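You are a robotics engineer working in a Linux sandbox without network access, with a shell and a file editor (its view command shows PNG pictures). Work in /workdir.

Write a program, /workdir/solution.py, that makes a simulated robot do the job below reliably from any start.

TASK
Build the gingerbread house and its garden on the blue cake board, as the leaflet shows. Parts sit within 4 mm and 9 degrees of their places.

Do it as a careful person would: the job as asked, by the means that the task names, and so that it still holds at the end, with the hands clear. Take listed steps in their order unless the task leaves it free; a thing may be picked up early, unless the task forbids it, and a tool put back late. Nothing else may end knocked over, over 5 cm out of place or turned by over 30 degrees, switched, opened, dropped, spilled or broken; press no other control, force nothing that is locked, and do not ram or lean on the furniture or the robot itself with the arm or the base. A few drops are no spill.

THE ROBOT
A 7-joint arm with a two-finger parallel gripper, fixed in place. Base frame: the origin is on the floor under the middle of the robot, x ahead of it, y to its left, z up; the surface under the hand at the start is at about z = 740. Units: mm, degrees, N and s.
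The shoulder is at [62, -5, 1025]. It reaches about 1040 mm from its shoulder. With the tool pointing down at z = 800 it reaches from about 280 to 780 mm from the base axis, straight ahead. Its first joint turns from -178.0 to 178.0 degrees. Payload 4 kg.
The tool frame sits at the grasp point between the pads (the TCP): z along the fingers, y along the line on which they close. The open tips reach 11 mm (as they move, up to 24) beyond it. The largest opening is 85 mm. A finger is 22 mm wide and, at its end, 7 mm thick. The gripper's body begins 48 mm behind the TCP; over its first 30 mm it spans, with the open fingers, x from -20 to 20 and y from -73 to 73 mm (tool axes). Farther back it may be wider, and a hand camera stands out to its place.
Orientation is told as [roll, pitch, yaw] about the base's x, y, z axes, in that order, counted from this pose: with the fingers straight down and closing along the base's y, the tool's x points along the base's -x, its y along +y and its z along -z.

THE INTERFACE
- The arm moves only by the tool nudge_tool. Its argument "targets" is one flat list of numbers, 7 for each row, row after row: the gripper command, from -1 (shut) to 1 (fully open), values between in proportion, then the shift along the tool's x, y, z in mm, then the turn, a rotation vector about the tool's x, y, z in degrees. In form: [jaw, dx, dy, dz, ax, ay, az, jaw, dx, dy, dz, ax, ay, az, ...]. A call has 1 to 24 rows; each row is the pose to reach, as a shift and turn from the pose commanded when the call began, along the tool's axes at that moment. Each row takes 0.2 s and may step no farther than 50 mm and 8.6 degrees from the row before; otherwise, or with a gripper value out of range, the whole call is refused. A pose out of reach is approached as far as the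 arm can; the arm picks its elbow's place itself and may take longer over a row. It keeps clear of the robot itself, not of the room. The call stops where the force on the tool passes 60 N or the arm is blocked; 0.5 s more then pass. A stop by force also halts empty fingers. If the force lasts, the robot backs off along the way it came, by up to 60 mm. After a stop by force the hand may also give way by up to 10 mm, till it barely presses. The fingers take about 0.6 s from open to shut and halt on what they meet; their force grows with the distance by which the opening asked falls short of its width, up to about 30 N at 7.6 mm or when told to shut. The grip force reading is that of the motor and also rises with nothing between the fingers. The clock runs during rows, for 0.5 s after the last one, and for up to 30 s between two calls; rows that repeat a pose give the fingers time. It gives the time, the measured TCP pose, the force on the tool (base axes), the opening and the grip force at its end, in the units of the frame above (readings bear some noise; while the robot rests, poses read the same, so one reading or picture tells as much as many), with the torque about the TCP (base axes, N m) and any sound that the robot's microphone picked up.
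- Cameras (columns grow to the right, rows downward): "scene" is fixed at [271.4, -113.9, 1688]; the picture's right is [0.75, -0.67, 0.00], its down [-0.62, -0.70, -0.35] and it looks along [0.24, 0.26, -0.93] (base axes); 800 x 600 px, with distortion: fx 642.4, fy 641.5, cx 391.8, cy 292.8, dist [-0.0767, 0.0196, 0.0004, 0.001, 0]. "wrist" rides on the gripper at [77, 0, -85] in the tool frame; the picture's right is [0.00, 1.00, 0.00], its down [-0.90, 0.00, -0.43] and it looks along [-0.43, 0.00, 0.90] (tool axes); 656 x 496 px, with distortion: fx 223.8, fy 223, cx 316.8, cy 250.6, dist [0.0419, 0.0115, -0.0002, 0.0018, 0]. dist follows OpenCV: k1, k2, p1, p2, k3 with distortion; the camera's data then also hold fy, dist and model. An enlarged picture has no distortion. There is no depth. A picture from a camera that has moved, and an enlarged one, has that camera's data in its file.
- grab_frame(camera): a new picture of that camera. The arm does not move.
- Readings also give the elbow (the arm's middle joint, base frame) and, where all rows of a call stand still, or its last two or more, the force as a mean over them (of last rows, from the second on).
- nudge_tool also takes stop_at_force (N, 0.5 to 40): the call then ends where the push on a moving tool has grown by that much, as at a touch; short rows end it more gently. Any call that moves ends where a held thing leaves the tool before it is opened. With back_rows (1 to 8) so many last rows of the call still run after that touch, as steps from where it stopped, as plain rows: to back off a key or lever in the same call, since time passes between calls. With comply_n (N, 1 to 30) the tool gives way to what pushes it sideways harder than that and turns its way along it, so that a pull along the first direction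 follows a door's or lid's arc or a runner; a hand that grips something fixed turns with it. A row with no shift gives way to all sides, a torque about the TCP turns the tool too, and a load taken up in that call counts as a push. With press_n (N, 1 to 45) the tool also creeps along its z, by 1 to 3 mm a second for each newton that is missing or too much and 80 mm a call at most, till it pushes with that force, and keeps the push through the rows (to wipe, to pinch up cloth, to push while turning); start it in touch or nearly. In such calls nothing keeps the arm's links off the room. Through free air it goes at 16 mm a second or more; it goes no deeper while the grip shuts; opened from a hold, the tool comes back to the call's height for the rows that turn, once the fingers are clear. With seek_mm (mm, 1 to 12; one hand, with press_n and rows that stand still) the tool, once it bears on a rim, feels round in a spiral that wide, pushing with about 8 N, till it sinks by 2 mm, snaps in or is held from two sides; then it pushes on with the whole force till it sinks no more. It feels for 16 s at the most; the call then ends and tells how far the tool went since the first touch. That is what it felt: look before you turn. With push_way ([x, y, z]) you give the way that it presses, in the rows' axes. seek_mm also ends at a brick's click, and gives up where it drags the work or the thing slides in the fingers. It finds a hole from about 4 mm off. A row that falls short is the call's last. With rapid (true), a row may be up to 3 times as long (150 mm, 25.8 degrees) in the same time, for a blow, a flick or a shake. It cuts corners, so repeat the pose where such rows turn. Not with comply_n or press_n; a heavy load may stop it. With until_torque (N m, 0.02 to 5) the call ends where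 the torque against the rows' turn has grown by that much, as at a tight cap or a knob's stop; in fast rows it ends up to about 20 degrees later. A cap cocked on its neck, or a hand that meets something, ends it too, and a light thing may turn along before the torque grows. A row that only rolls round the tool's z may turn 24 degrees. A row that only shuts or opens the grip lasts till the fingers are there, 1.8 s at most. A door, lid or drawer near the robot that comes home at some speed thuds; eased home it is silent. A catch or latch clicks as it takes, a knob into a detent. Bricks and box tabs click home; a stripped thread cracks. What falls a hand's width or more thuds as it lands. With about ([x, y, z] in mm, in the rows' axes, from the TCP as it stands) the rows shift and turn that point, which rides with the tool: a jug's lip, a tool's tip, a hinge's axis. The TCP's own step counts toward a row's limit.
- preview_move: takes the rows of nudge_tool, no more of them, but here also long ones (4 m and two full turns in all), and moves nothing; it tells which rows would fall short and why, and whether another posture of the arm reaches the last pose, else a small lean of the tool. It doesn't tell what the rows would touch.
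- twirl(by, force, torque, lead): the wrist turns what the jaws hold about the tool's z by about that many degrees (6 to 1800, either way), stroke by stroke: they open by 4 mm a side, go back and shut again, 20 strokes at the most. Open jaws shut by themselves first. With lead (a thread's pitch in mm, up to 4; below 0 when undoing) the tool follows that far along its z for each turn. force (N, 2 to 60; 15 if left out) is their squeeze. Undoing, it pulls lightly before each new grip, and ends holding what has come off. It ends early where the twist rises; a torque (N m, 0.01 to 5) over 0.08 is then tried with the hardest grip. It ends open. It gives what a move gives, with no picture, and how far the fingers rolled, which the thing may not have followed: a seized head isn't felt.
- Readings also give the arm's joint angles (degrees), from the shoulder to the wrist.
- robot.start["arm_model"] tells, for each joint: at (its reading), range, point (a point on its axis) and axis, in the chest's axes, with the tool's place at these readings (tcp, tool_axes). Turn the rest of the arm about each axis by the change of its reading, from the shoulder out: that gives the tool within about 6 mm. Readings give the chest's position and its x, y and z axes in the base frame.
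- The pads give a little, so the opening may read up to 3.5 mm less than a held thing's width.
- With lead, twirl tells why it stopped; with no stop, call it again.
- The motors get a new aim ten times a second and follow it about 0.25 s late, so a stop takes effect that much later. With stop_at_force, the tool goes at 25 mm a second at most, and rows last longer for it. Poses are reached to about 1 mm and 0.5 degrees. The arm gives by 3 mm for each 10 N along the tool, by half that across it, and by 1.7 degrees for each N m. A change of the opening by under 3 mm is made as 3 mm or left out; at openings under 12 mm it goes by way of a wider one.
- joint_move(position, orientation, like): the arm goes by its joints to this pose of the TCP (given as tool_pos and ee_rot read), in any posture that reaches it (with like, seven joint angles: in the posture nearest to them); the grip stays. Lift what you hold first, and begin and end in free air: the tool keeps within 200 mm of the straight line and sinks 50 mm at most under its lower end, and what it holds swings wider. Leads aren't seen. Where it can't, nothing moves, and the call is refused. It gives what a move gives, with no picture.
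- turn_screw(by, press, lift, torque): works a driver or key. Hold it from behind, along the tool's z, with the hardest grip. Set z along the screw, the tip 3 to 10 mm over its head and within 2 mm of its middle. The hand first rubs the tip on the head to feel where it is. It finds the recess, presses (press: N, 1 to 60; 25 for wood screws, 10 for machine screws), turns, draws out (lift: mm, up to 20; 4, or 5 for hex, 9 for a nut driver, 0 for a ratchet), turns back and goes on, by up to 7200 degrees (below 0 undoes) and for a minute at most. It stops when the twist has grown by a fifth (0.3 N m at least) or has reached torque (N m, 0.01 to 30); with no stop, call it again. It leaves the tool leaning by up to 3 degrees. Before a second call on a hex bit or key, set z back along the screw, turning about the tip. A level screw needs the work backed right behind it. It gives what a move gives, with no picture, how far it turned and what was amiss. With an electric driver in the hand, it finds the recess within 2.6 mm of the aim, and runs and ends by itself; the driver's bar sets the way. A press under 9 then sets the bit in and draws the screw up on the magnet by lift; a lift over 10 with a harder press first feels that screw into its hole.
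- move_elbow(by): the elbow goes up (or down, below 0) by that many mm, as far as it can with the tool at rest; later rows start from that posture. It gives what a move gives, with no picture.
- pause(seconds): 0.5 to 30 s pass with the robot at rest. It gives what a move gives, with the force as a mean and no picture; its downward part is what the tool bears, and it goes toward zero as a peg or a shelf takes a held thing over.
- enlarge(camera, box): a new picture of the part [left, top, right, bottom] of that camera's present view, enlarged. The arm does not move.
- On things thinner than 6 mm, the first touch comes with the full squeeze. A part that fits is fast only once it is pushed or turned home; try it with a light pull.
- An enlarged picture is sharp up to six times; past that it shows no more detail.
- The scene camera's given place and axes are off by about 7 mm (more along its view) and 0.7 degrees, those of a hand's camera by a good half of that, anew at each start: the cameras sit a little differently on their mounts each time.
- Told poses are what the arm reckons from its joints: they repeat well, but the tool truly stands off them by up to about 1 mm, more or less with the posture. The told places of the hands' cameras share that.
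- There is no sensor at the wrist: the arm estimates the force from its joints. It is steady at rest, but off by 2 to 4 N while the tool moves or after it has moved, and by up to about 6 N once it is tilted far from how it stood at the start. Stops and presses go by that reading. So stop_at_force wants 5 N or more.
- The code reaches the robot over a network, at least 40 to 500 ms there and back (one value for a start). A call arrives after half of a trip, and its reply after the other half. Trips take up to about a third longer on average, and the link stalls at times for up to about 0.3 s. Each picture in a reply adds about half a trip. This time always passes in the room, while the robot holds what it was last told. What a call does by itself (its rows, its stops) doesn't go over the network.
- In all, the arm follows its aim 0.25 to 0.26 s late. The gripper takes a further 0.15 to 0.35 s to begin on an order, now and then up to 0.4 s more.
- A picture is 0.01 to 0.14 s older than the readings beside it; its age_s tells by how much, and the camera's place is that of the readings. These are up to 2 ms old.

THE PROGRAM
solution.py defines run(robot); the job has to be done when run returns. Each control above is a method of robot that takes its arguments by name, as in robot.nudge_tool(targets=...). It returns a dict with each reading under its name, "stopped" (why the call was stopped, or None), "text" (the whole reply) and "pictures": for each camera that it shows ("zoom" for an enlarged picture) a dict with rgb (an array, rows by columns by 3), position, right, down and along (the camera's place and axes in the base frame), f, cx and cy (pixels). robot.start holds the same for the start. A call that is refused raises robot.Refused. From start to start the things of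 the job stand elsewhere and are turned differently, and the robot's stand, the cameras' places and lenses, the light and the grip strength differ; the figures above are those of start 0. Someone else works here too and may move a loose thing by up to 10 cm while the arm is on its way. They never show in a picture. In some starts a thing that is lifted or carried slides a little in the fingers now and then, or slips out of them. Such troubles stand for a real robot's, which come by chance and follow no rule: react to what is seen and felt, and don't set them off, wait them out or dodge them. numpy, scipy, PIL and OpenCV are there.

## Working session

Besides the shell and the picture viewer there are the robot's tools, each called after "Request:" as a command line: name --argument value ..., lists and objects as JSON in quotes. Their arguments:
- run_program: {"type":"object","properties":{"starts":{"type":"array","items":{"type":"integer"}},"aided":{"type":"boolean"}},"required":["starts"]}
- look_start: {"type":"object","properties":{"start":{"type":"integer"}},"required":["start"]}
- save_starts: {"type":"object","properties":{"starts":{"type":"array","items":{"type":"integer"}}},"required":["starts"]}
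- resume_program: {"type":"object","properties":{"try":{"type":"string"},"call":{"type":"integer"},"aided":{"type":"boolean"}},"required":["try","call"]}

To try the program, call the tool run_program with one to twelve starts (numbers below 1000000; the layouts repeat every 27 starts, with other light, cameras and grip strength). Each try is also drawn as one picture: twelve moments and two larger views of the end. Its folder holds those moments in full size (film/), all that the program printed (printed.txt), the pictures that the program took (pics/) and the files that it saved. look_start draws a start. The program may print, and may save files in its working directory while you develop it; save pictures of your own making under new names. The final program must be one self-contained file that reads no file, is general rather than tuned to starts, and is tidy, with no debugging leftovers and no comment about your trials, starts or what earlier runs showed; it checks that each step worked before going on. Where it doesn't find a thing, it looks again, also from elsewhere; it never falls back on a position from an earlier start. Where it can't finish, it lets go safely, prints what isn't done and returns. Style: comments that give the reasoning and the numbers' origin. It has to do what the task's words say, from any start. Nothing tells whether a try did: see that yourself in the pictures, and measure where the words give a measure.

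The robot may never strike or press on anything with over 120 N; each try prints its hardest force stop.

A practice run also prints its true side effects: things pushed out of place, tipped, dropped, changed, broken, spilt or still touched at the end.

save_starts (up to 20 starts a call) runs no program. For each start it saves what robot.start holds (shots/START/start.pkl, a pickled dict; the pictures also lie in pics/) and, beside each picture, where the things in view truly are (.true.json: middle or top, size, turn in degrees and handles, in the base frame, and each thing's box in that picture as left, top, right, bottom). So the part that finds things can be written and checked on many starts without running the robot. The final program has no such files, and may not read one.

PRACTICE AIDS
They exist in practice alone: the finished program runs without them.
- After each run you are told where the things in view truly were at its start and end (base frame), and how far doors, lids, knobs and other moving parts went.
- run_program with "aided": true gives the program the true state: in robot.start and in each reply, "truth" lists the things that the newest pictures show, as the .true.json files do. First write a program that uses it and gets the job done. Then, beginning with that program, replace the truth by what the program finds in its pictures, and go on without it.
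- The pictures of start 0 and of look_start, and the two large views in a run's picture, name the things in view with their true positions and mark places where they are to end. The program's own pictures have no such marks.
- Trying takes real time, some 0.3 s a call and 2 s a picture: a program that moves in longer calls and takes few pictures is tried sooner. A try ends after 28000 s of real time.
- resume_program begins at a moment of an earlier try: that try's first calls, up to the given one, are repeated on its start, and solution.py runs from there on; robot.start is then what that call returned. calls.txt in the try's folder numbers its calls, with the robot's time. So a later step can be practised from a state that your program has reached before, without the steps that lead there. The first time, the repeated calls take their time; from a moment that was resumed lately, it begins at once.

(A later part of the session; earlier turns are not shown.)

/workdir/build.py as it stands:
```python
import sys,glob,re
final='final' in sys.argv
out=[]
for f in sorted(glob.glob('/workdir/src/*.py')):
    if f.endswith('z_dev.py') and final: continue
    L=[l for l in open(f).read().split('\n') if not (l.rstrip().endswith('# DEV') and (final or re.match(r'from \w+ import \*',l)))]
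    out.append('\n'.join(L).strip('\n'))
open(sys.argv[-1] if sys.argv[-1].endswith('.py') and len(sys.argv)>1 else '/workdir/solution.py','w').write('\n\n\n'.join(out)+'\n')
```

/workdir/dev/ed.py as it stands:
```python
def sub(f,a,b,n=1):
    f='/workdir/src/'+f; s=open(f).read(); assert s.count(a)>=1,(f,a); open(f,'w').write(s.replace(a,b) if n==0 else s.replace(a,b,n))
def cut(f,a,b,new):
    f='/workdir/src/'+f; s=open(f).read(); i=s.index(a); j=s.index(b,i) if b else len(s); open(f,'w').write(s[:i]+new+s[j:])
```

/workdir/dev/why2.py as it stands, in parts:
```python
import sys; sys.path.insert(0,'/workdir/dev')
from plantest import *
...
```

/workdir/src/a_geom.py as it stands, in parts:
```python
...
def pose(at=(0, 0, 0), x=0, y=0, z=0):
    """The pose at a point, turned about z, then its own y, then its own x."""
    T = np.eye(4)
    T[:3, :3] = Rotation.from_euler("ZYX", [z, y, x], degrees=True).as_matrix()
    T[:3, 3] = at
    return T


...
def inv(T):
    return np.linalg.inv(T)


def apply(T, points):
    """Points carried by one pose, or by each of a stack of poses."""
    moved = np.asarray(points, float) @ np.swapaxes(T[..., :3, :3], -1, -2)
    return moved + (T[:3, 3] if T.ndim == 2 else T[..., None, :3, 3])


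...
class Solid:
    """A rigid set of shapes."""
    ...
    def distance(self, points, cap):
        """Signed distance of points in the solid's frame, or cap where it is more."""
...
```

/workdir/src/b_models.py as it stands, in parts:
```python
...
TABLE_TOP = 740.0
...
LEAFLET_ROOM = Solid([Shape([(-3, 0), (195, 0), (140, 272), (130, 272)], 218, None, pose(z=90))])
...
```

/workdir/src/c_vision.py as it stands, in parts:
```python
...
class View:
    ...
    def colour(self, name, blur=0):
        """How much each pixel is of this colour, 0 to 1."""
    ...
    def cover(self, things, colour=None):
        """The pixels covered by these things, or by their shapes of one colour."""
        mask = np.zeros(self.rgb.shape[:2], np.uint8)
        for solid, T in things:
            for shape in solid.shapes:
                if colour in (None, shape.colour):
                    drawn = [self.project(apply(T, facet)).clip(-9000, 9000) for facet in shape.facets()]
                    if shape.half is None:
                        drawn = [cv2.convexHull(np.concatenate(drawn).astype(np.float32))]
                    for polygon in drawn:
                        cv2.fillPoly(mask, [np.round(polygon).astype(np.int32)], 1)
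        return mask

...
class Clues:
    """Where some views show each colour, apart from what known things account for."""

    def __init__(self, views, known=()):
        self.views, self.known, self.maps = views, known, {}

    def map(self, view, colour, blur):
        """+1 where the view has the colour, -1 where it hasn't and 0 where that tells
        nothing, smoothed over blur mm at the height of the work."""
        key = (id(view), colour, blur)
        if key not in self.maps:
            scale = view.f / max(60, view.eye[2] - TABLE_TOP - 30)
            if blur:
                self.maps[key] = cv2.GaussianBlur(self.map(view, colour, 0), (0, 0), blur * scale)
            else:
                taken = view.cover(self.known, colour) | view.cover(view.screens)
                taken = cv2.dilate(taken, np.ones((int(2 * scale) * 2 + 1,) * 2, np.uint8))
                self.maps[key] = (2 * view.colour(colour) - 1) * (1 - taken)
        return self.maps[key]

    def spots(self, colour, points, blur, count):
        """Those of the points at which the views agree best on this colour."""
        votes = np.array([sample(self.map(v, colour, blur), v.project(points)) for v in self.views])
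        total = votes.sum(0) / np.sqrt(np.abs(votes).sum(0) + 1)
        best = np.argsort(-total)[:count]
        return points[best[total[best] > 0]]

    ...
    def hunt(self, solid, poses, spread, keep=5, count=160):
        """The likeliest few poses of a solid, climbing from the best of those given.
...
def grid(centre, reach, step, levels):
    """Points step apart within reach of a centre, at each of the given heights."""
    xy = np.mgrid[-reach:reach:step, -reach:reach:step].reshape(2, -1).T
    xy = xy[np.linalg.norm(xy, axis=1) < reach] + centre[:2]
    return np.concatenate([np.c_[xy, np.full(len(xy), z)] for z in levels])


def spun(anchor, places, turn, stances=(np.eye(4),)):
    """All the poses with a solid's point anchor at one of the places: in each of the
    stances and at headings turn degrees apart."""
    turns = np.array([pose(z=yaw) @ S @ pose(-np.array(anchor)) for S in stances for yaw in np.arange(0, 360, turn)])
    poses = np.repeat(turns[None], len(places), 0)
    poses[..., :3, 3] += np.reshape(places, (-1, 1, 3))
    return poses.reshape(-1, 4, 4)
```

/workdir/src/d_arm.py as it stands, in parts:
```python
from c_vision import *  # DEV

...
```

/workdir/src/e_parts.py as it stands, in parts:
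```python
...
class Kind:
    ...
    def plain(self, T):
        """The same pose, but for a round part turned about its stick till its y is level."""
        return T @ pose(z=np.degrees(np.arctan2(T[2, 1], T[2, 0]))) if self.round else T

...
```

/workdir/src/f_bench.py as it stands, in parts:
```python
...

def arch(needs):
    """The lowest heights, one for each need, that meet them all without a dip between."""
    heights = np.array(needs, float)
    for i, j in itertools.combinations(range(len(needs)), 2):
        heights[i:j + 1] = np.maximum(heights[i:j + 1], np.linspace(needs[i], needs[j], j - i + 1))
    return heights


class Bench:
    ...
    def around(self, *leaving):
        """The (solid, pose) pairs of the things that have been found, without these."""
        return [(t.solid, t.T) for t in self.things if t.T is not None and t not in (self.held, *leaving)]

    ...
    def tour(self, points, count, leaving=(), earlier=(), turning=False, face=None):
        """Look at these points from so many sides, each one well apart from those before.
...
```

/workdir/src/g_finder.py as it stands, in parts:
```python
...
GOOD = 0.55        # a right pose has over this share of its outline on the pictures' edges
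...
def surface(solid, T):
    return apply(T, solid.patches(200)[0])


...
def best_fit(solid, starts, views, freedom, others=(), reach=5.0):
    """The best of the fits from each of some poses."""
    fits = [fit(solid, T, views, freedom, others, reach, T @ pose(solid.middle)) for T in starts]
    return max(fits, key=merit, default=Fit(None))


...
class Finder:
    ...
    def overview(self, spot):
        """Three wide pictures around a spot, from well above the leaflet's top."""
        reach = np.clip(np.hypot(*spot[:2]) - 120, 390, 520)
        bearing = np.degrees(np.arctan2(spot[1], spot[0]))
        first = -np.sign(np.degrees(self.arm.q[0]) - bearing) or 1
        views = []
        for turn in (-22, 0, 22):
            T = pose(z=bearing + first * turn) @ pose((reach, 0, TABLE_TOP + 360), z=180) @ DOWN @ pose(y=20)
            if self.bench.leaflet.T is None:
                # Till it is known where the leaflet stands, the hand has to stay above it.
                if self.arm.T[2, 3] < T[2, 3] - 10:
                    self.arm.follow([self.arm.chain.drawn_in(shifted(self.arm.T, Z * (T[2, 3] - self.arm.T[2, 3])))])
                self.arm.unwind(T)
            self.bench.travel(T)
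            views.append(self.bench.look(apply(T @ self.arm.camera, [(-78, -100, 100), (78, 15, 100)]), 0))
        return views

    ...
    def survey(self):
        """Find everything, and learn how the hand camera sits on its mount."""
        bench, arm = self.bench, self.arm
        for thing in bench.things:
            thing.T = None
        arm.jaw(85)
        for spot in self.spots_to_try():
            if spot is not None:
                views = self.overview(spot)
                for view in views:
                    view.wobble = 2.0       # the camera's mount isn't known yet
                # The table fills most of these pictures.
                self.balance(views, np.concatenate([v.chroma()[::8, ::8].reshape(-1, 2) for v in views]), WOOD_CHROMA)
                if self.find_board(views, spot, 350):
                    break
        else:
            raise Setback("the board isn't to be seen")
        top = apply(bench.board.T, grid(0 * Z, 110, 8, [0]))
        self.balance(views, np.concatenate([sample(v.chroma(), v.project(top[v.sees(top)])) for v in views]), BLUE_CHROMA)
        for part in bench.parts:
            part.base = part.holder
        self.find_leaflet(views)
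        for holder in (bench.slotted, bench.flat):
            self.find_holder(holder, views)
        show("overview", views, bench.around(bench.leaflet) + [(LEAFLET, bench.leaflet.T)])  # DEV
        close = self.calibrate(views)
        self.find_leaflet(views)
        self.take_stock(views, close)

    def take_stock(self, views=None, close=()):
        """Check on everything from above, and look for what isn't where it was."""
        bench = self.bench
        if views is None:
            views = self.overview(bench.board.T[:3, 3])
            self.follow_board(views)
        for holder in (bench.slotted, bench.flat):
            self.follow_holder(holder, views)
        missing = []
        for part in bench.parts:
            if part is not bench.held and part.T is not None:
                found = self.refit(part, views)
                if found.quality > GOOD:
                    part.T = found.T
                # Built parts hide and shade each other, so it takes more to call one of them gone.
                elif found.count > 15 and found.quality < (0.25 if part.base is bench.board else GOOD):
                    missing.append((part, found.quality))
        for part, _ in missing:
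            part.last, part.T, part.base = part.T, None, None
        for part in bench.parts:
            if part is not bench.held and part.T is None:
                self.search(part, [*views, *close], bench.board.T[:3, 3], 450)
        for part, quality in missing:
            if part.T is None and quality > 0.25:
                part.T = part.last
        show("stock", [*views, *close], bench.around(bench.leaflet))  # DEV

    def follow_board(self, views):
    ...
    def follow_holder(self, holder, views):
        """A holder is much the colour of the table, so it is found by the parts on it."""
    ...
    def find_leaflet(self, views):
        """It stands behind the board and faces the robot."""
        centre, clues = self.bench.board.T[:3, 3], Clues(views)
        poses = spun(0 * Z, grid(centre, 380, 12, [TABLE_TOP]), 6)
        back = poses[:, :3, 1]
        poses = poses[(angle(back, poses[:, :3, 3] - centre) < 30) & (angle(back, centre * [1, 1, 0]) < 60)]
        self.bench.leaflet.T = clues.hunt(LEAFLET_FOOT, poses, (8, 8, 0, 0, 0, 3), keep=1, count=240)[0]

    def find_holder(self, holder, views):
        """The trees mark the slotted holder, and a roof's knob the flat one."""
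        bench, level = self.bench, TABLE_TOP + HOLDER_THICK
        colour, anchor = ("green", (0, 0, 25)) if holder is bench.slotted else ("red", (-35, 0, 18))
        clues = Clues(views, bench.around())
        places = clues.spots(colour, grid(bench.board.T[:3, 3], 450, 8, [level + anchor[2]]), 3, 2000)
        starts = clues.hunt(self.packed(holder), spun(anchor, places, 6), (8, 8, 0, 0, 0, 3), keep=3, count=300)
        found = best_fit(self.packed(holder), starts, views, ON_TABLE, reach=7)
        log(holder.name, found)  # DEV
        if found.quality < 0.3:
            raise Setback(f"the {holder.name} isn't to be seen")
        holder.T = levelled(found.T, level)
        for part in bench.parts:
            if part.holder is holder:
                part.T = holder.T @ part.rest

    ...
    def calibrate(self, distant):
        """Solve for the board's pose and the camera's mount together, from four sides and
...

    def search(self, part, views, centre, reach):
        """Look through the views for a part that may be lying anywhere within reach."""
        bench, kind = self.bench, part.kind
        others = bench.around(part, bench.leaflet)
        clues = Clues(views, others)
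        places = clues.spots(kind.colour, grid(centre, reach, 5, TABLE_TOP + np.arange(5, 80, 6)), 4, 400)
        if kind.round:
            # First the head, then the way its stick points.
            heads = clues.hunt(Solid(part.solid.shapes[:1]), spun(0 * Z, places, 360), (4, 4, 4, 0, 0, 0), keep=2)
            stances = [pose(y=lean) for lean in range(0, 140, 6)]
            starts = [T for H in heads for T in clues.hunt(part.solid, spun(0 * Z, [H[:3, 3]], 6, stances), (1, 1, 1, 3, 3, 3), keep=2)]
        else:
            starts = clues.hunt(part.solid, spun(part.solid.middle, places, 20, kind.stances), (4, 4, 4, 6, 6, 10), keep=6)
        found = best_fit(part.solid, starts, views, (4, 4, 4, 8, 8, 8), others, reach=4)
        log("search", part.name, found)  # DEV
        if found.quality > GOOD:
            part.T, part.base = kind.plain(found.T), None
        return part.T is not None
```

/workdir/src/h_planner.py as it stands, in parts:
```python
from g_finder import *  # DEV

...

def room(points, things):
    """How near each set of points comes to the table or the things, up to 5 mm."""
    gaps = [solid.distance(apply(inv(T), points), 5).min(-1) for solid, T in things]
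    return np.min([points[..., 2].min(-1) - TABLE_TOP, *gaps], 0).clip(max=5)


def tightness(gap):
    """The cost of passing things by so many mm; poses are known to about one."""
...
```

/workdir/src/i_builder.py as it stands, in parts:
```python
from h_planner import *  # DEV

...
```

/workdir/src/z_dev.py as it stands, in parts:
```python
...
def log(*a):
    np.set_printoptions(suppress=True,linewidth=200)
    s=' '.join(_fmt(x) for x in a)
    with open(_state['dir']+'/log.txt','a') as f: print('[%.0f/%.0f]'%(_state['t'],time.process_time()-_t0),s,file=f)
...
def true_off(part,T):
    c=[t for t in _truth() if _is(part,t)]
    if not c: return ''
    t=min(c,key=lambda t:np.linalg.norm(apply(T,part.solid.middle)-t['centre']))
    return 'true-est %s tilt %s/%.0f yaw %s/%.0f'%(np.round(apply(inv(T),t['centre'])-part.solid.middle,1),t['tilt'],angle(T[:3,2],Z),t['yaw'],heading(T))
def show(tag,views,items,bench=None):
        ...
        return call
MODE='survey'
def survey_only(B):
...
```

View /tmp/m.jpg

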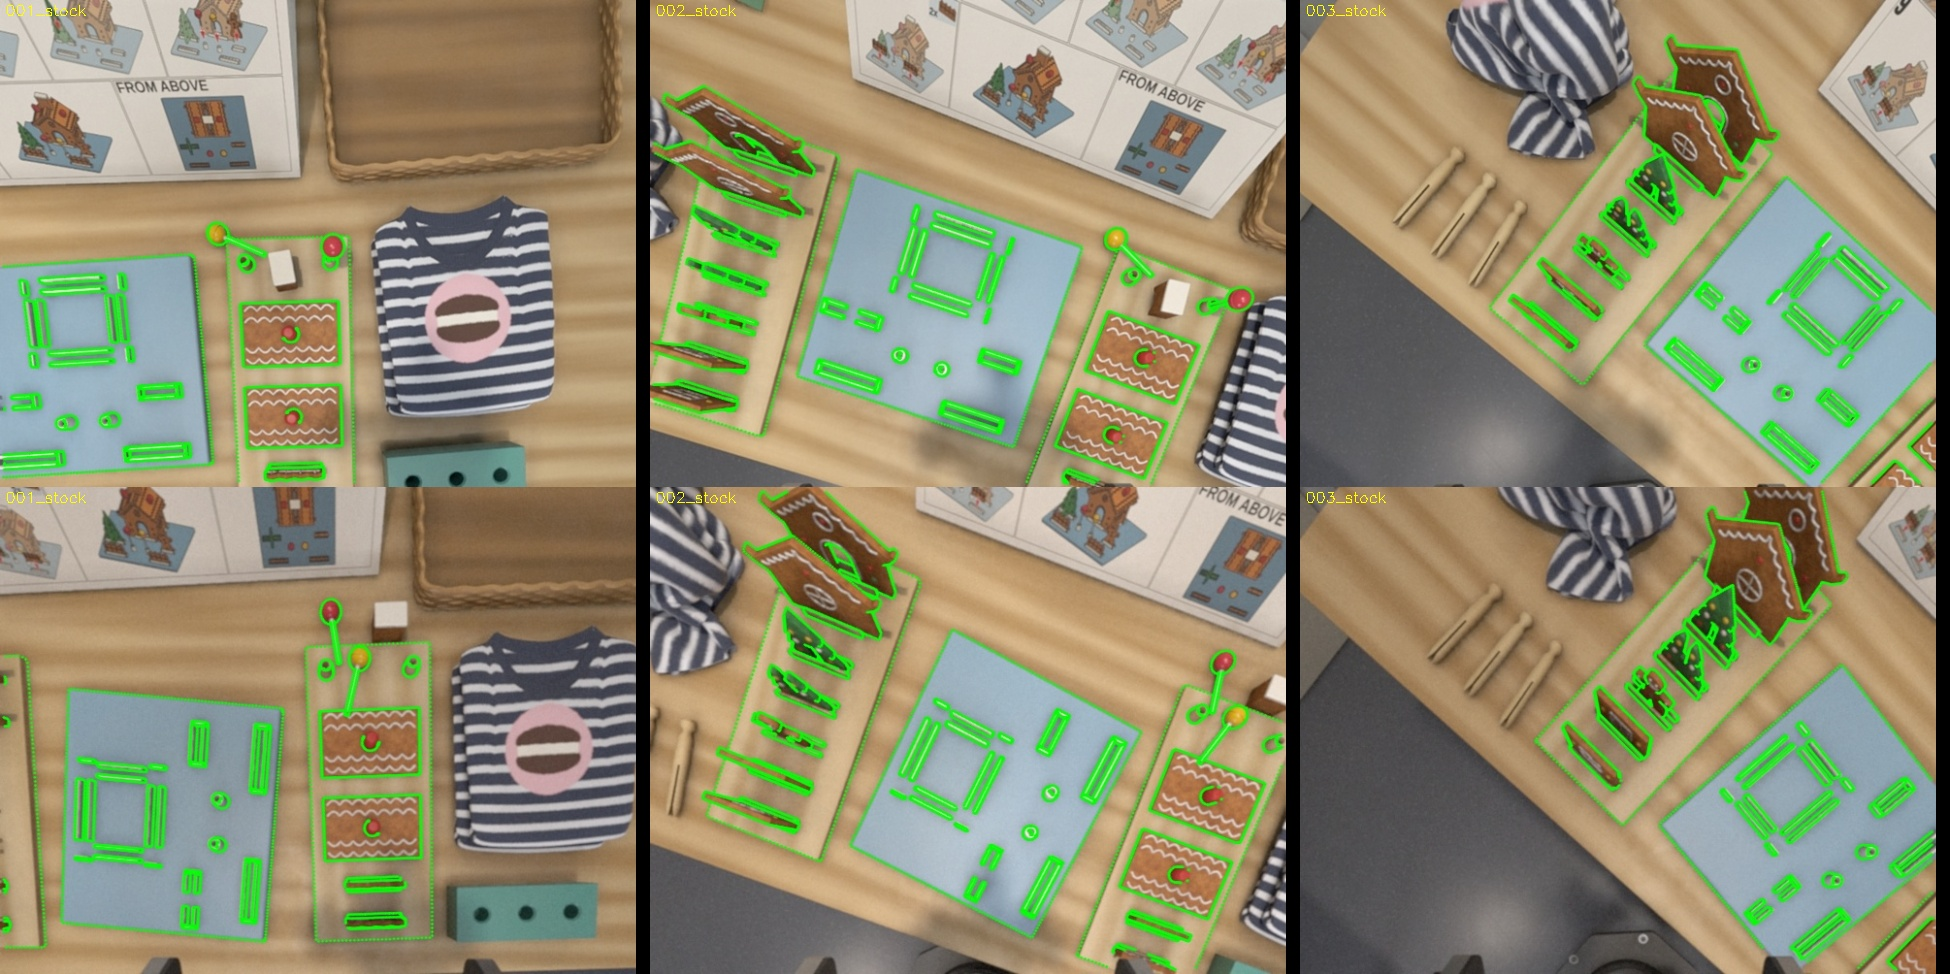

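View /tmp/m2.jpg

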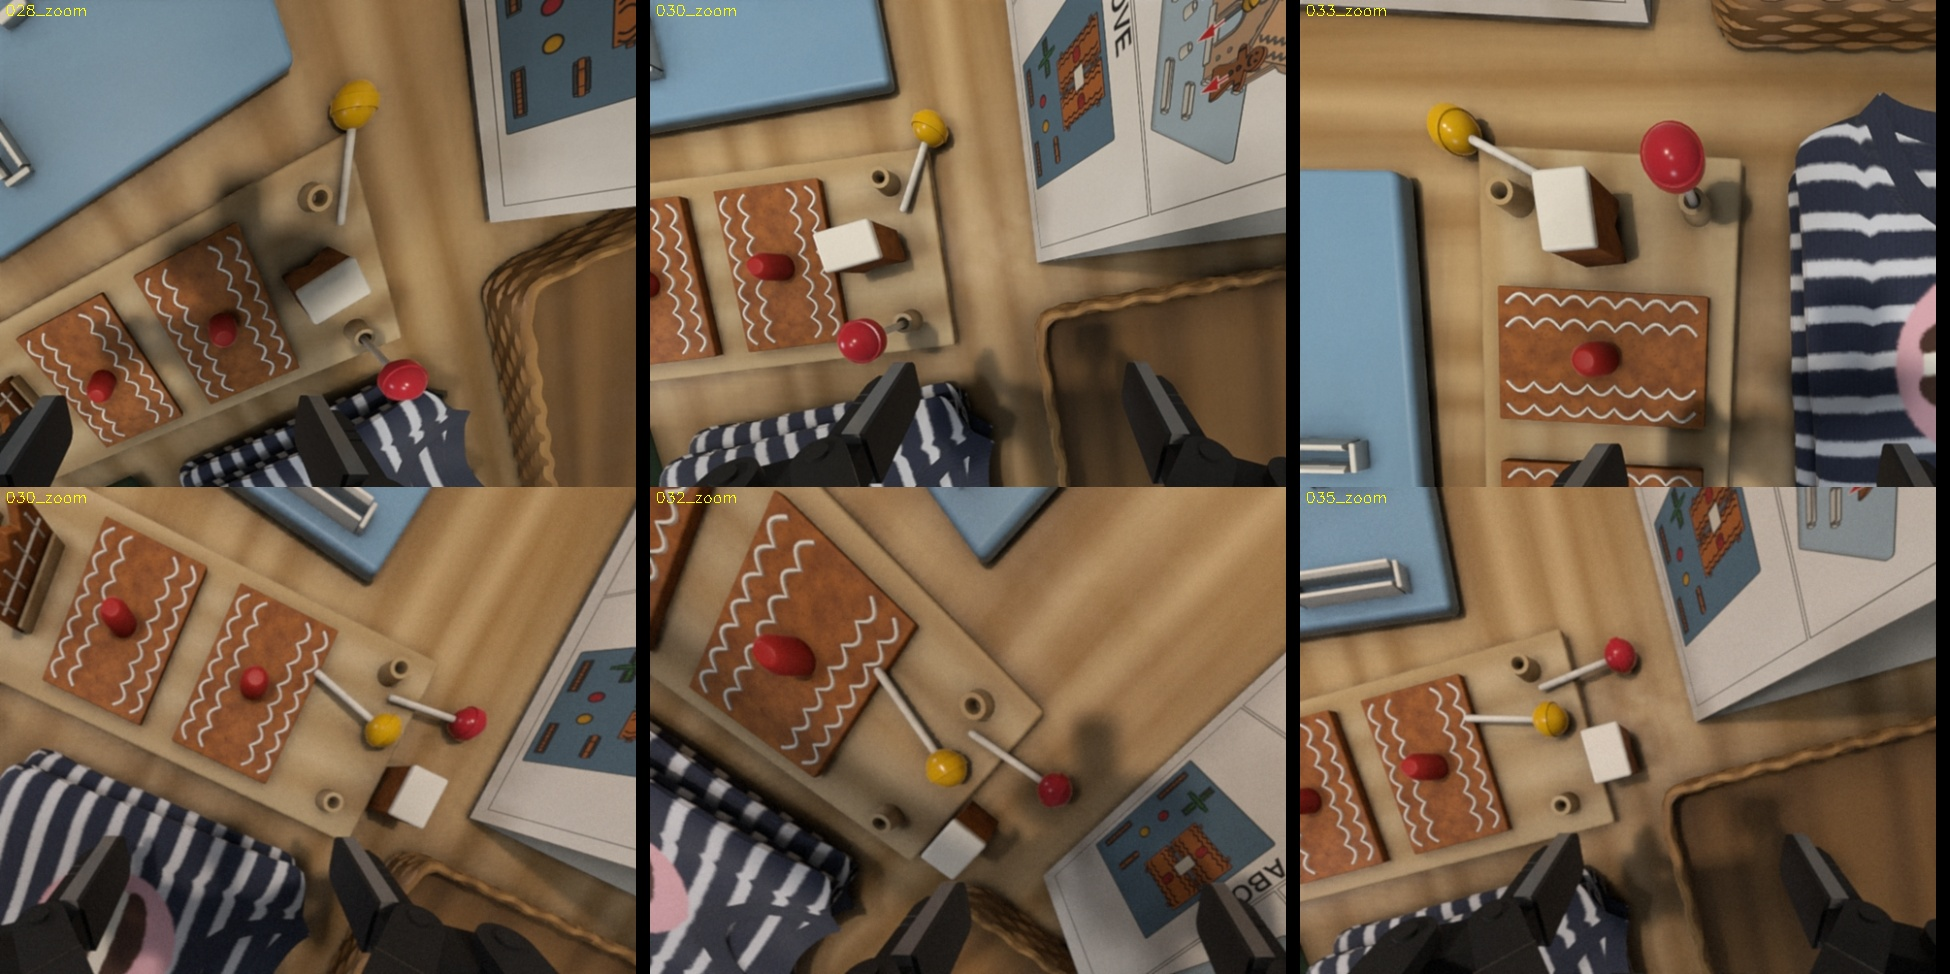

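```bash
cd /workdir && python - <<'E'
import sys; sys.path.insert(0,'/workdir/dev')
from ed import *
sub('c_vision','''    """Where some views show each colour, apart from what known things account for."""

    def __init__(self, views, known=()):
        self.views, self.known, self.maps = views, known, {}
''','''    """Where some views show each colour, apart from what known things account for. If the
    size of what is sought is given, much larger patches (a basket, a card) count for little."""

    def __init__(self, views, known=(), size=None):
        self.views, self.known, self.size, self.maps = views, known, size, {}
''')
sub('c_vision','''                taken = cv2.dilate(taken, np.ones((int(2 * scale) * 2 + 1,) * 2, np.uint8))
                self.maps[key] = (2 * view.colour(colour) - 1) * (1 - taken)
''','''                free = 1 - cv2.dilate(taken, np.ones((int(2 * scale) * 2 + 1,) * 2, np.uint8))
                share = view.colour(colour) * free
                if self.size:
                    share = share * (1 - cv2.blur(share, (int(2.5 * self.size * scale) * 2 + 1,) * 2))
                self.maps[key] = 2 * share - free
''')
sub('h_planner','''def room(points, things):
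    """How near each set of points comes to the table or the things, up to 5 mm."""
    gaps = [solid.distance(apply(inv(T), points), 5).min(-1) for solid, T in things]
    return np.min([points[..., 2].min(-1) - TABLE_TOP, *gaps], 0).clip(max=5)


''','')
sub('f_bench','''def arch(needs):''','''def room(points, things):
    """How near each set of points comes to the table or the things, up to 5 mm."""
    gaps = [solid.distance(apply(inv(T), points), 5).min(-1) for solid, T in things]
    return np.min([points[..., 2].min(-1) - TABLE_TOP, *gaps], 0).clip(max=5)


def arch(needs):''')
cut('g_finder','''    def search(self, part, views, centre, reach):''',None,'''    def search(self, part, views, centre, reach):
        """Look through the views for a part that may be lying anywhere within reach."""
        bench, kind = self.bench, part.kind
        others = bench.around(part, bench.leaflet)
        clues = Clues(views, others, part.solid.radius)
        places = grid(centre, reach, 5, TABLE_TOP + np.arange(5, 80, 6))
        # The leaflet's drawings have all the parts' colours.
        places = places[LEAFLET_ROOM.distance(apply(inv(bench.leaflet.T), places), 9) > 8]
        places = clues.spots(kind.colour, places, 4, 400)
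        if kind.round:
            # First the head, then the way its stick points.
            heads = clues.hunt(Solid(part.solid.shapes[:1]), spun(0 * Z, places, 360), (4, 4, 4, 0, 0, 0), keep=2)
            stances = [pose(y=lean) for lean in range(0, 140, 6)]
            starts = [T for H in heads
                      for T in clues.hunt(part.solid, spun(0 * Z, [H[:3, 3]], 6, stances), (1, 1, 1, 3, 3, 3), keep=2)]
        else:
            starts = clues.hunt(part.solid, spun(part.solid.middle, places, 20, kind.stances), (4, 4, 4, 6, 6, 10), keep=6)
        fits = [best_fit(part.solid, [T], views, (4, 4, 4, 8, 8, 8), others, reach=4) for T in starts]
        for f in fits: log("  candidate", f)  # DEV
        # It can't be under the table, nor any higher than the things on it could hold it.
        fits = [f for f in fits if f.quality > GOOD and f.count > 20
                and -6 < surface(part.solid, f.T)[:, 2].min() - TABLE_TOP < 110]
        if fits:
            found = max(fits, key=merit)
            log("search", part.name, found, true_off(part, found.T))  # DEV
            part.T, part.base = kind.plain(found.T), None
        return bool(fits)
''')
E
cat dev/ed.py; for n in 41 44 39 37 42; do python replay.py runs/023_start$n; grep -E "search|candid" runs/023_start$n/re/log.txt | cut -c1-170; done
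```

```text
def sub(f,a,b,n=1):
    f='/workdir/src/'+f; s=open(f).read(); assert s.count(a)>=1,(f,a); open(f,'w').write(s.replace(a,b) if n==0 else s.replace(a,b,n))
def cut(f,a,b,new):
    f='/workdir/src/'+f; s=open(f).read(); i=s.index(a); j=s.index(b,i) if b else len(s); open(f,'w').write(s[:i]+new+s[j:])
chimney it isn't to be seen
All parts are in their places.
[52/30] search chimney q0.33/0.10 n311 at [839.9 182.8 782.9] ypr [-114.4   26.7    2.4]
[52/32] search yellow lollipop q0.76/0.61 n349 at [716.6  56.9 752.7] ypr [ -92.8   84.7 -153.9]
[78/37] search chimney q0.36/0.07 n123 at [833.7  66.9 757.4] ypr [ 3.5 10.2 15.2]
chimney it isn't to be seen
All parts are in their places.
[58/31] search chimney q0.30/0.00 n156 at [451.  664.7 788.3] ypr [ 47.6 -11.9  70.5]
[58/33] search red lollipop q0.85/0.31 n230 at [523.7 480.4 750.3] ypr [ -74.3   78.1 -126.9]
[58/36] search yellow lollipop q0.82/0.51 n343 at [503.4 420.3 766.2] ypr [74.  81.7 44.1]
[86/40] search chimney q0.34/0.22 n145 at [539.1 544.7 805.5] ypr [119.7  73.   73.8]
All parts are in their places.
[51/27] search chimney q0.37/0.22 n239 at [739.  325.2 788.8] ypr [-28.6  11.6  17.2]
[76/32] search chimney q0.90/0.75 n357 at [639.4  89.4 745.8] ypr [-55.5  13.6  -9.2]
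All parts are in their places.
[57/30] search chimney q0.93/0.88 n262 at [578.8 463.3 754.1] ypr [118.4  -0.1  94.7]
[57/32] search yellow lollipop q0.84/0.48 n307 at [537.8 423.7 759.4] ypr [-64.4  74.1 -16.7]
[57/37] search left fence q0.93/0.92 n29 at [372.  217.8 753.3] ypr [136.1   2.6  13.1]
[92/41] search left fence q0.98/0.85 n117 at [382.2 216.  751.2] ypr [135.1  -0.2  -0.8]
All parts are in their places.
[50/24] search yellow lollipop q0.39/0.20 n327 at [522.9 487.3 749.7] ypr [  41.6   77.  -162.5]
[72/27] search yellow lollipop q0.79/0.58 n335 at [517.3 484.6 753. ] ypr [ -78.5   82.5 -105. ]Traceback (most recent call last):
  File "<stdin>", line 3, in <module>
  File "/workdir/dev/ed.py", line 2, in sub
    f='/workdir/src/'+f; s=open(f).read(); assert s.count(a)>=1,(f,a); open(f,'w').write(s.replace(a,b) if n==0 else s.replace(a,b,n))
                           ~~~~^^^
FileNotFoundError: [Errno 2] No such file or directory: '/workdir/src/c_vision'
```

```bash
cd /workdir && cat > dev/ed.py <<'E'
def _p(f): return '/workdir/src/'+f+('' if f.endswith('.py') else '.py')
def sub(f,a,b,n=1):
    f=_p(f); s=open(f).read(); assert s.count(a)>=1,(f,a); open(f,'w').write(s.replace(a,b) if n==0 else s.replace(a,b,n))
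def cut(f,a,b,new):
    f=_p(f); s=open(f).read(); i=s.index(a); j=s.index(b,i) if b else len(s); open(f,'w').write(s[:i]+new+s[j:])
E
python - <<'E'
import sys; sys.path.insert(0,'/workdir/dev')
from ed import *
sub('c_vision','''    """Where some views show each colour, apart from what known things account for."""

    def __init__(self, views, known=()):
        self.views, self.known, self.maps = views, known, {}
''','''    """Where some views show each colour, apart from what known things account for. If the
    size of what is sought is given, much larger patches (a basket, a card) count for little."""

    def __init__(self, views, known=(), size=None):
        self.views, self.known, self.size, self.maps = views, known, size, {}
''')
sub('c_vision','''                taken = cv2.dilate(taken, np.ones((int(2 * scale) * 2 + 1,) * 2, np.uint8))
                self.maps[key] = (2 * view.colour(colour) - 1) * (1 - taken)
''','''                free = 1 - cv2.dilate(taken, np.ones((int(2 * scale) * 2 + 1,) * 2, np.uint8))
                share = view.colour(colour) * free
                if self.size:
                    share = share * (1 - cv2.blur(share, (int(2.5 * self.size * scale) * 2 + 1,) * 2))
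                self.maps[key] = 2 * share - free
''')
cut('g_finder','''    def search(self, part, views, centre, reach):''',None,'''    def search(self, part, views, centre, reach):
        """Look through the views for a part that may be lying anywhere within reach."""
        bench, kind = self.bench, part.kind
        others = bench.around(part, bench.leaflet)
        clues = Clues(views, others, part.solid.radius)
        places = grid(centre, reach, 5, TABLE_TOP + np.arange(5, 80, 6))
        # The leaflet's drawings have all the parts' colours.
        places = places[LEAFLET_ROOM.distance(apply(inv(bench.leaflet.T), places), 9) > 8]
        places = clues.spots(kind.colour, places, 4, 400)
        if kind.round:
            # First the head, then the way its stick points.
            heads = clues.hunt(Solid(part.solid.shapes[:1]), spun(0 * Z, places, 360), (4, 4, 4, 0, 0, 0), keep=2)
            stances = [pose(y=lean) for lean in range(0, 140, 6)]
            starts = [T for H in heads
                      for T in clues.hunt(part.solid, spun(0 * Z, [H[:3, 3]], 6, stances), (1, 1, 1, 3, 3, 3), keep=2)]
        else:
            starts = clues.hunt(part.solid, spun(part.solid.middle, places, 20, kind.stances), (4, 4, 4, 6, 6, 10), keep=6)
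        fits = [best_fit(part.solid, [T], views, (4, 4, 4, 8, 8, 8), others, reach=4) for T in starts]
        for f in fits: log("  candidate", f)  # DEV
        # It can't be under the table, nor any higher than the things on it could hold it.
        fits = [f for f in fits if f.quality > GOOD and f.count > 20
                and -6 < surface(part.solid, f.T)[:, 2].min() - TABLE_TOP < 110]
        if fits:
            found = max(fits, key=merit)
            log("search", part.name, found, true_off(part, found.T))  # DEV
            part.T, part.base = kind.plain(found.T), None
        return bool(fits)
''')
E
(for n in 41 44 ; do python replay.py runs/023_start$n; done)& (for n in 39 42; do python replay.py runs/023_start$n; done); wait;  for n in 41 44 39 42; do echo == $n; grep -E "search|candid" runs/023_start$n/re/log.txt | cut -c1-170; done
```

```text
chimney the arm fell short of its aim
All parts are in their places.
chimney the arm fell short of its aim
diverged at call 21: nudge_tool vs enlarge
All parts are in their places.
chimney the arm fell short of its aim
diverged at call 22: nudge_tool vs enlarge
== 41
[52/30]   candidate q0.79/0.72 n275 at [666.6 -12.3 751.3] ypr [ 5.6 -1.2  0.5]
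[52/30]   candidate q0.41/0.25 n291 at [666.4 -14.6 751.2] ypr [-161.7    0.5    4.5]
[52/30]   candidate q0.30/0.18 n221 at [668.  -15.9 749. ] ypr [-20.6  -6.2  -4. ]
[52/30]   candidate q0.27/0.09 n301 at [789.4 190.3 811.2] ypr [10.  72.3 31.2]
[52/30]   candidate q0.34/0.23 n293 at [800.8 176.  810.7] ypr [28.3 60.1 -5.7]
[52/30]   candidate q0.23/0.14 n63 at [597.1  28.3 783.7] ypr [ 79.5  82.9 108.4]
[52/30] search chimney q0.79/0.72 n275 at [666.6 -12.3 751.3] ypr [ 5.6 -1.2  0.5] true-est [-0.2  0.5 -1.5] tilt 0/1 yaw 5.0/6
[52/32]   candidate q0.76/0.61 n349 at [716.6  56.9 752.7] ypr [ -92.8   84.7 -153.9]
[52/32]   candidate q0.40/0.20 n236 at [717.9  56.9 752.8] ypr [84.3 25.9  2.1]
[52/32]   candidate q0.75/0.60 n345 at [716.6  56.9 752.7] ypr [ -98.3   85.  -159.4]
[52/32]   candidate q0.58/0.28 n339 at [716.7  60.8 755.6] ypr [-125.5   79.9  174.6]
[52/32] search yellow lollipop q0.76/0.61 n349 at [716.6  56.9 752.7] ypr [ -92.8   84.7 -153.9] true-est [1.4 0.7 2. ] tilt 95/95 yaw 152.0/-93
== 44
[58/31]   candidate q0.67/0.56 n85 at [448.1 631.2 821.1] ypr [ 48.   68.3 -29.8]
[58/31]   candidate q0.71/0.57 n70 at [450.5 635.6 820.4] ypr [ 29.5  81.5 -47.3]
[58/31]   candidate q0.53/0.46 n84 at [442.4 632.2 822.5] ypr [ 31.6  70.7 -23.8]
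[58/31]   candidate q0.70/0.66 n73 at [442.4 644.6 819.1] ypr [46.3 75.8 26.5]
[58/31]   candidate q0.52/0.35 n72 at [459.5 635.9 820.4] ypr [ 94.5  72.9 -19.1]
[58/31]   candidate q0.51/0.11 n43 at [456.9 629.1 829.9] ypr [-176.     6.6   77. ]
[58/31] search chimney q0.71/0.57 n70 at [450.5 635.6 820.4] ypr [ 29.5  81.5 -47.3] true-est [  59.3 -139.4 -207.5] tilt 0/84 yaw -45.0/30
[58/33]   candidate q0.85/0.28 n229 at [523.4 480.3 750.8] ypr [ -83.9   80.2 -136.4]
[58/33]   candidate q0.52/0.00 n203 at [523.4 480.3 750.6] ypr [-123.8   -1.5    5.9]
[58/33]   candidate q0.85/0.28 n229 at [522.9 480.  751.7] ypr [ -75.4   78.6 -128. ]
[58/33]   candidate q0.55/0.00 n195 at [521.6 479.3 753.7] ypr [-132.7   -2.6    6.6]
[58/33] search red lollipop q0.85/0.28 n229 at [523.4 480.3 750.8] ypr [ -83.9   80.2 -136.4] true-est [ 1.5  1.7 -0.3] tilt 94/97 yaw 143.0/-84
[58/36]   candidate q0.81/0.55 n373 at [504.3 420.4 765. ] ypr [-43.6  79.5 -72.3]
[58/36]   candidate q0.50/0.04 n131 at [503.6 420.6 765.7] ypr [170.8  25.6  -1.2]
[58/36]   candidate q0.81/0.60 n373 at [504.  420.4 765.3] ypr [-38.9  80.6 -67.6]
[58/36]   candidate q0.82/0.51 n343 at [503.4 420.3 766.2] ypr [74.  81.7 44.1]
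[58/36] search yellow lollipop q0.82/0.51 n343 at [503.4 420.3 766.2] ypr [74.  81.7 44.1] true-est [4.1 0.1 2.5] tilt 87/84 yaw 119.0/74
== 39
[51/29]   candidate q0.92/0.85 n208 at [637.5  90.7 750.4] ypr [-54.6  13.2  -8.3]
[51/29]   candidate q0.94/0.89 n217 at [639.   89.9 746. ] ypr [-54.8  14.1  -9. ]
[51/29]   candidate q0.43/0.19 n182 at [625.7 104.  766.5] ypr [-6.9 70.7 43.4]
[51/29]   candidate q0.40/0.21 n175 at [623.5 105.4 776.9] ypr [-2.4 68.6 50.1]
[51/29]   candidate q0.41/0.19 n185 at [630.4 104.6 757.6] ypr [-1.4 68.7 49.6]
[51/29]   candidate q0.39/0.20 n174 at [620.3 103.1 792.3] ypr [-17.8  56.3  29.8]
[51/29] search chimney q0.94/0.89 n217 at [639.   89.9 746. ] ypr [-54.8  14.1  -9. ] true-est [-0.6  0.9 -0.5] tilt 17/17 yaw -55.0/-55
== 42
[50/27]   candidate q0.53/0.22 n205 at [518.1 484.6 752. ] ypr [-169.3   17.7    0. ]
[50/27]   candidate q0.53/0.31 n259 at [517.2 485.7 752.6] ypr [-149.4    1.9   12.1]
[72/29]   candidate q0.79/0.58 n335 at [517.3 484.6 753. ] ypr [ -78.7   82.6 -105.2]
[72/29]   candidate q0.27/0.15 n251 at [518.8 486.3 750.2] ypr [-150.3    5.3   -0.8]
[72/29] search yellow lollipop q0.79/0.58 n335 at [517.3 484.6 753. ] ypr [ -78.7   82.6 -105.2] true-est [1.6 0.6 2.6] tilt 91/92 yaw 116.0/-79
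```

```bash
cd /workdir && python - <<'E'
import sys; sys.path.insert(0,'/workdir/dev')
from ed import *
sub('c_vision','''        """The pixels covered by these things, or by their shapes of one colour."""''','''        """The pixels covered by these things, or by their shapes that may be of one colour."""''')
sub('c_vision','''                if colour in (None, shape.colour):''','''                if colour is None or shape.colour in (None, colour):''')
sub('g_finder','''        clues = Clues(views, others, part.solid.radius)
        places = grid(centre, reach, 5, TABLE_TOP + np.arange(5, 80, 6))
        # The leaflet's drawings have all the parts' colours.
        places = places[LEAFLET_ROOM.distance(apply(inv(bench.leaflet.T), places), 9) > 8]
        places = clues.spots(kind.colour, places, 4, 400)
''','''        clues = Clues(views, bench.around(part), part.solid.radius)
        places = clues.spots(kind.colour, grid(centre, reach, 5, TABLE_TOP + np.arange(5, 80, 6)), 4, 400)
''')
E
(for n in 41 44 ; do python replay.py runs/023_start$n; done)& (for n in 39 37; do python replay.py runs/023_start$n; done); wait;  for n in 41 44 39 37; do echo == $n; grep -E "search|candid" runs/023_start$n/re/log.txt | head -8 | cut -c1-170; done
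```

```text
chimney the arm fell short of its aim
All parts are in their places.
chimney the arm fell short of its aim
diverged at call 21: nudge_tool vs enlarge
left fence the arm fell short of its aim
All parts are in their places.
chimney the arm fell short of its aim
diverged at call 22: nudge_tool vs enlarge
== 41
[52/29]   candidate q0.78/0.70 n274 at [666.7 -12.5 750.9] ypr [ 5.8 -1.2  0.3]
[52/29]   candidate q0.78/0.70 n277 at [666.7 -12.5 750.9] ypr [-174.1    1.2   -0.3]
[52/29]   candidate q0.79/0.71 n273 at [666.7 -12.7 750.9] ypr [ 5.4 -1.1  0. ]
[52/29]   candidate q0.24/0.17 n267 at [672.2  -3.8 755.8] ypr [-50.5   3.6  17.7]
[52/29]   candidate q0.32/0.25 n274 at [691.5  -3.2 764.6] ypr [-139.2   52.7   15.8]
[52/29]   candidate q0.20/0.00 n86 at [608.9  13.8 811.3] ypr [-108.4    1.7 -173.5]
[52/29] search chimney q0.79/0.71 n273 at [666.7 -12.7 750.9] ypr [ 5.4 -1.1  0. ] true-est [-0.3  0.8 -1.1] tilt 0/1 yaw 5.0/5
[52/31]   candidate q0.76/0.61 n349 at [716.6  56.9 752.7] ypr [ -92.8   84.7 -153.9]
== 44
[58/31]   candidate q0.80/0.77 n225 at [551.4 422.1 742.9] ypr [-45.9  -0.8   0. ]
[58/31]   candidate q0.76/0.71 n239 at [548.7 421.7 747.9] ypr [-45.9  -1.    1. ]
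[58/31]   candidate q0.57/0.40 n214 at [541.9 417.1 762.6] ypr [-45.9  -1.7   2.1]
[58/31]   candidate q0.61/0.44 n202 at [536.3 421.7 764.5] ypr [-37.2   9.6   3.5]
[58/31]   candidate q0.28/0.10 n224 at [540.5 413.1 756.4] ypr [ 0.9 12.4 -8.4]
[58/31]   candidate q0.43/0.24 n187 at [533.5 411.7 783.4] ypr [-47.7  -5.5   7.1]
[58/31] search chimney q0.80/0.77 n225 at [551.4 422.1 742.9] ypr [-45.9  -0.8   0. ] true-est [-1.4  1.  -3.1] tilt 0/1 yaw -45.0/-46
[58/33]   candidate q0.85/0.31 n230 at [523.7 480.4 750.3] ypr [ -74.3   78.1 -126.9]
== 39
[51/31]   candidate q0.95/0.91 n217 at [639.   89.9 745.5] ypr [-54.7  14.4  -9.1]
[51/31]   candidate q0.94/0.91 n207 at [637.4  90.7 751. ] ypr [-54.7  12.9  -8.2]
[51/31]   candidate q0.61/0.00 n187 at [629.2  90.4 772.5] ypr [-57.3  11.4  -9.4]
[51/31]   candidate q0.44/0.27 n224 at [645.2  88.3 747.9] ypr [44.8 -4.7 -1.3]
[51/31]   candidate q0.44/0.25 n169 at [631.  101.2 766.9] ypr [-17.6  49.9  30.5]
[51/31]   candidate q0.41/0.04 n184 at [629.9 106.  763.2] ypr [-43.3  76.1  11.6]
[51/31] search chimney q0.95/0.91 n217 at [639.   89.9 745.5] ypr [-54.7  14.4  -9.1] true-est [-0.9  0.7 -0.1] tilt 17/17 yaw -55.0/-55
== 37
[57/30]   candidate q0.94/0.88 n262 at [578.6 463.3 754.5] ypr [118.3   0.   95. ]
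[57/30]   candidate q0.69/0.38 n221 at [579.8 468.5 747.9] ypr [32.6 62.3  5.1]
[57/30]   candidate q0.26/0.19 n262 at [576.8 476.3 752.6] ypr [-86.4  76.1 -79.6]
[57/30]   candidate q0.43/0.30 n236 at [593.  467.4 780.5] ypr [ -60.6    6.5 -172. ]
[57/30]   candidate q0.57/0.42 n252 at [588.2 489.6 752. ] ypr [ 94.1  77.6 150.6]
[57/30]   candidate q0.58/0.23 n250 at [576.6 464.6 750.6] ypr [-14.1  74.8 -38.9]
[57/30] search chimney q0.94/0.88 n262 at [578.6 463.3 754.5] ypr [118.3   0.   95. ] true-est [-0.1 -1.9  0.5] tilt 90/95 yaw 118.0/118
[57/32]   candidate q0.84/0.48 n307 at [537.8 423.7 759.4] ypr [-64.4  74.1 -16.7]
```

```bash
cd /workdir && python - <<'E'
import sys; sys.path.insert(0,'/workdir/dev')
from ed import *
sub('g_finder','np.clip(np.hypot(*spot[:2]) - 120, 390, 520)','np.clip(np.hypot(*spot[:2]) - 220, 390, 520)')
cut('g_finder','''        close = self.calibrate(views)''','''        for holder in (bench.slotted, bench.flat):
            self.follow_holder''','''        views += self.calibrate(views)
        self.find_leaflet(views[:3])
        # A holder that was partly out of the pictures may have been taken the wrong way round.
        for holder in (bench.slotted, bench.flat):
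            views += bench.tour(apply(holder.T, grid(0 * Z, 1, 0.1, [0]) * [230, 110, 0]), 2, [holder])
            self.find_holder(holder, views)
        self.take_stock(views)

    def take_stock(self, views=None):
        """Check on everything from above, and look for what isn't where it was."""
        bench = self.bench
        if views is None:
            views = self.overview(bench.board.T[:3, 3])
            self.follow_board(views)
''')
sub('g_finder','''        for holder in (bench.slotted, bench.flat):
            self.follow_holder(holder, views)
''','''            for holder in (bench.slotted, bench.flat):
                self.follow_holder(holder, views)
''')
sub('g_finder','self.search(part, [*views, *close], bench.board.T[:3, 3], 450)','self.search(part, views, bench.board.T[:3, 3], 450)')
sub('g_finder','show("stock", [*views, *close], ','show("stock", views, ')
sub('g_finder','''        clues = Clues(views, bench.around())
        places = clues.spots(colour''','''        parts = [part for part in bench.parts if part.holder is holder]
        clues = Clues(views, bench.around(holder, *parts))
        places = clues.spots(colour''')
sub('g_finder','''        for part in bench.parts:
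            if part.holder is holder:
                part.T = holder.T @ part.rest
''','''        for part in parts:
            part.T = holder.T @ part.rest
''')
sub('z_dev',"MODE='survey'","MODE='full'")
E
python build.py; (python dev/plantest.py 1 4 8 9 10 12 13 > /tmp/p1.txt 2>&1 &  python dev/plantest.py 14 15 17 18 20 > /tmp/p2.txt 2>&1; wait); cat /tmp/p1.txt /tmp/p2.txt
```

```text
 1 *    1    2    0    0    2    3    0    0    1    0    6    0    0    0  12s
 4 *    1    2    0    0    3    1    6    0    1    0    0    0 FAIL    0  8s
 8 *    0    1    0    0    2    1    0    0    1    0 14>7    0    0    0  25s
 9 *    0    1    0    0    2    1    0    0    1    0    5    0    0    0  6s
10 *    0    1    0    0    2    1 17>7    0    1    0    5    0    0    0  12s
12 *    1    2    0    0    2    1    2    0    1    0    0    0    1    0  7s
13 *    0    1    0    0    1    2    0    0    1   12    0    0    0    0  16s
14 *    0    1    0    0    2    1 LOST    0    1    0 14>6    0    0    0  19s
15 *    1    1    0    0    2    1    0    0    1    0 15>5    0    0    0  14s
17 *    0    1    0    0    1    2 LOST    0    1 14>6 11>6    0    0    0  35s
18 *    0    1    0    0    1    1    0    0    1    0    7    0    1    0  7s
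20 *    1    1    0    0    4    1    1    0    1    0    0    0 LOST LOST  8s
```

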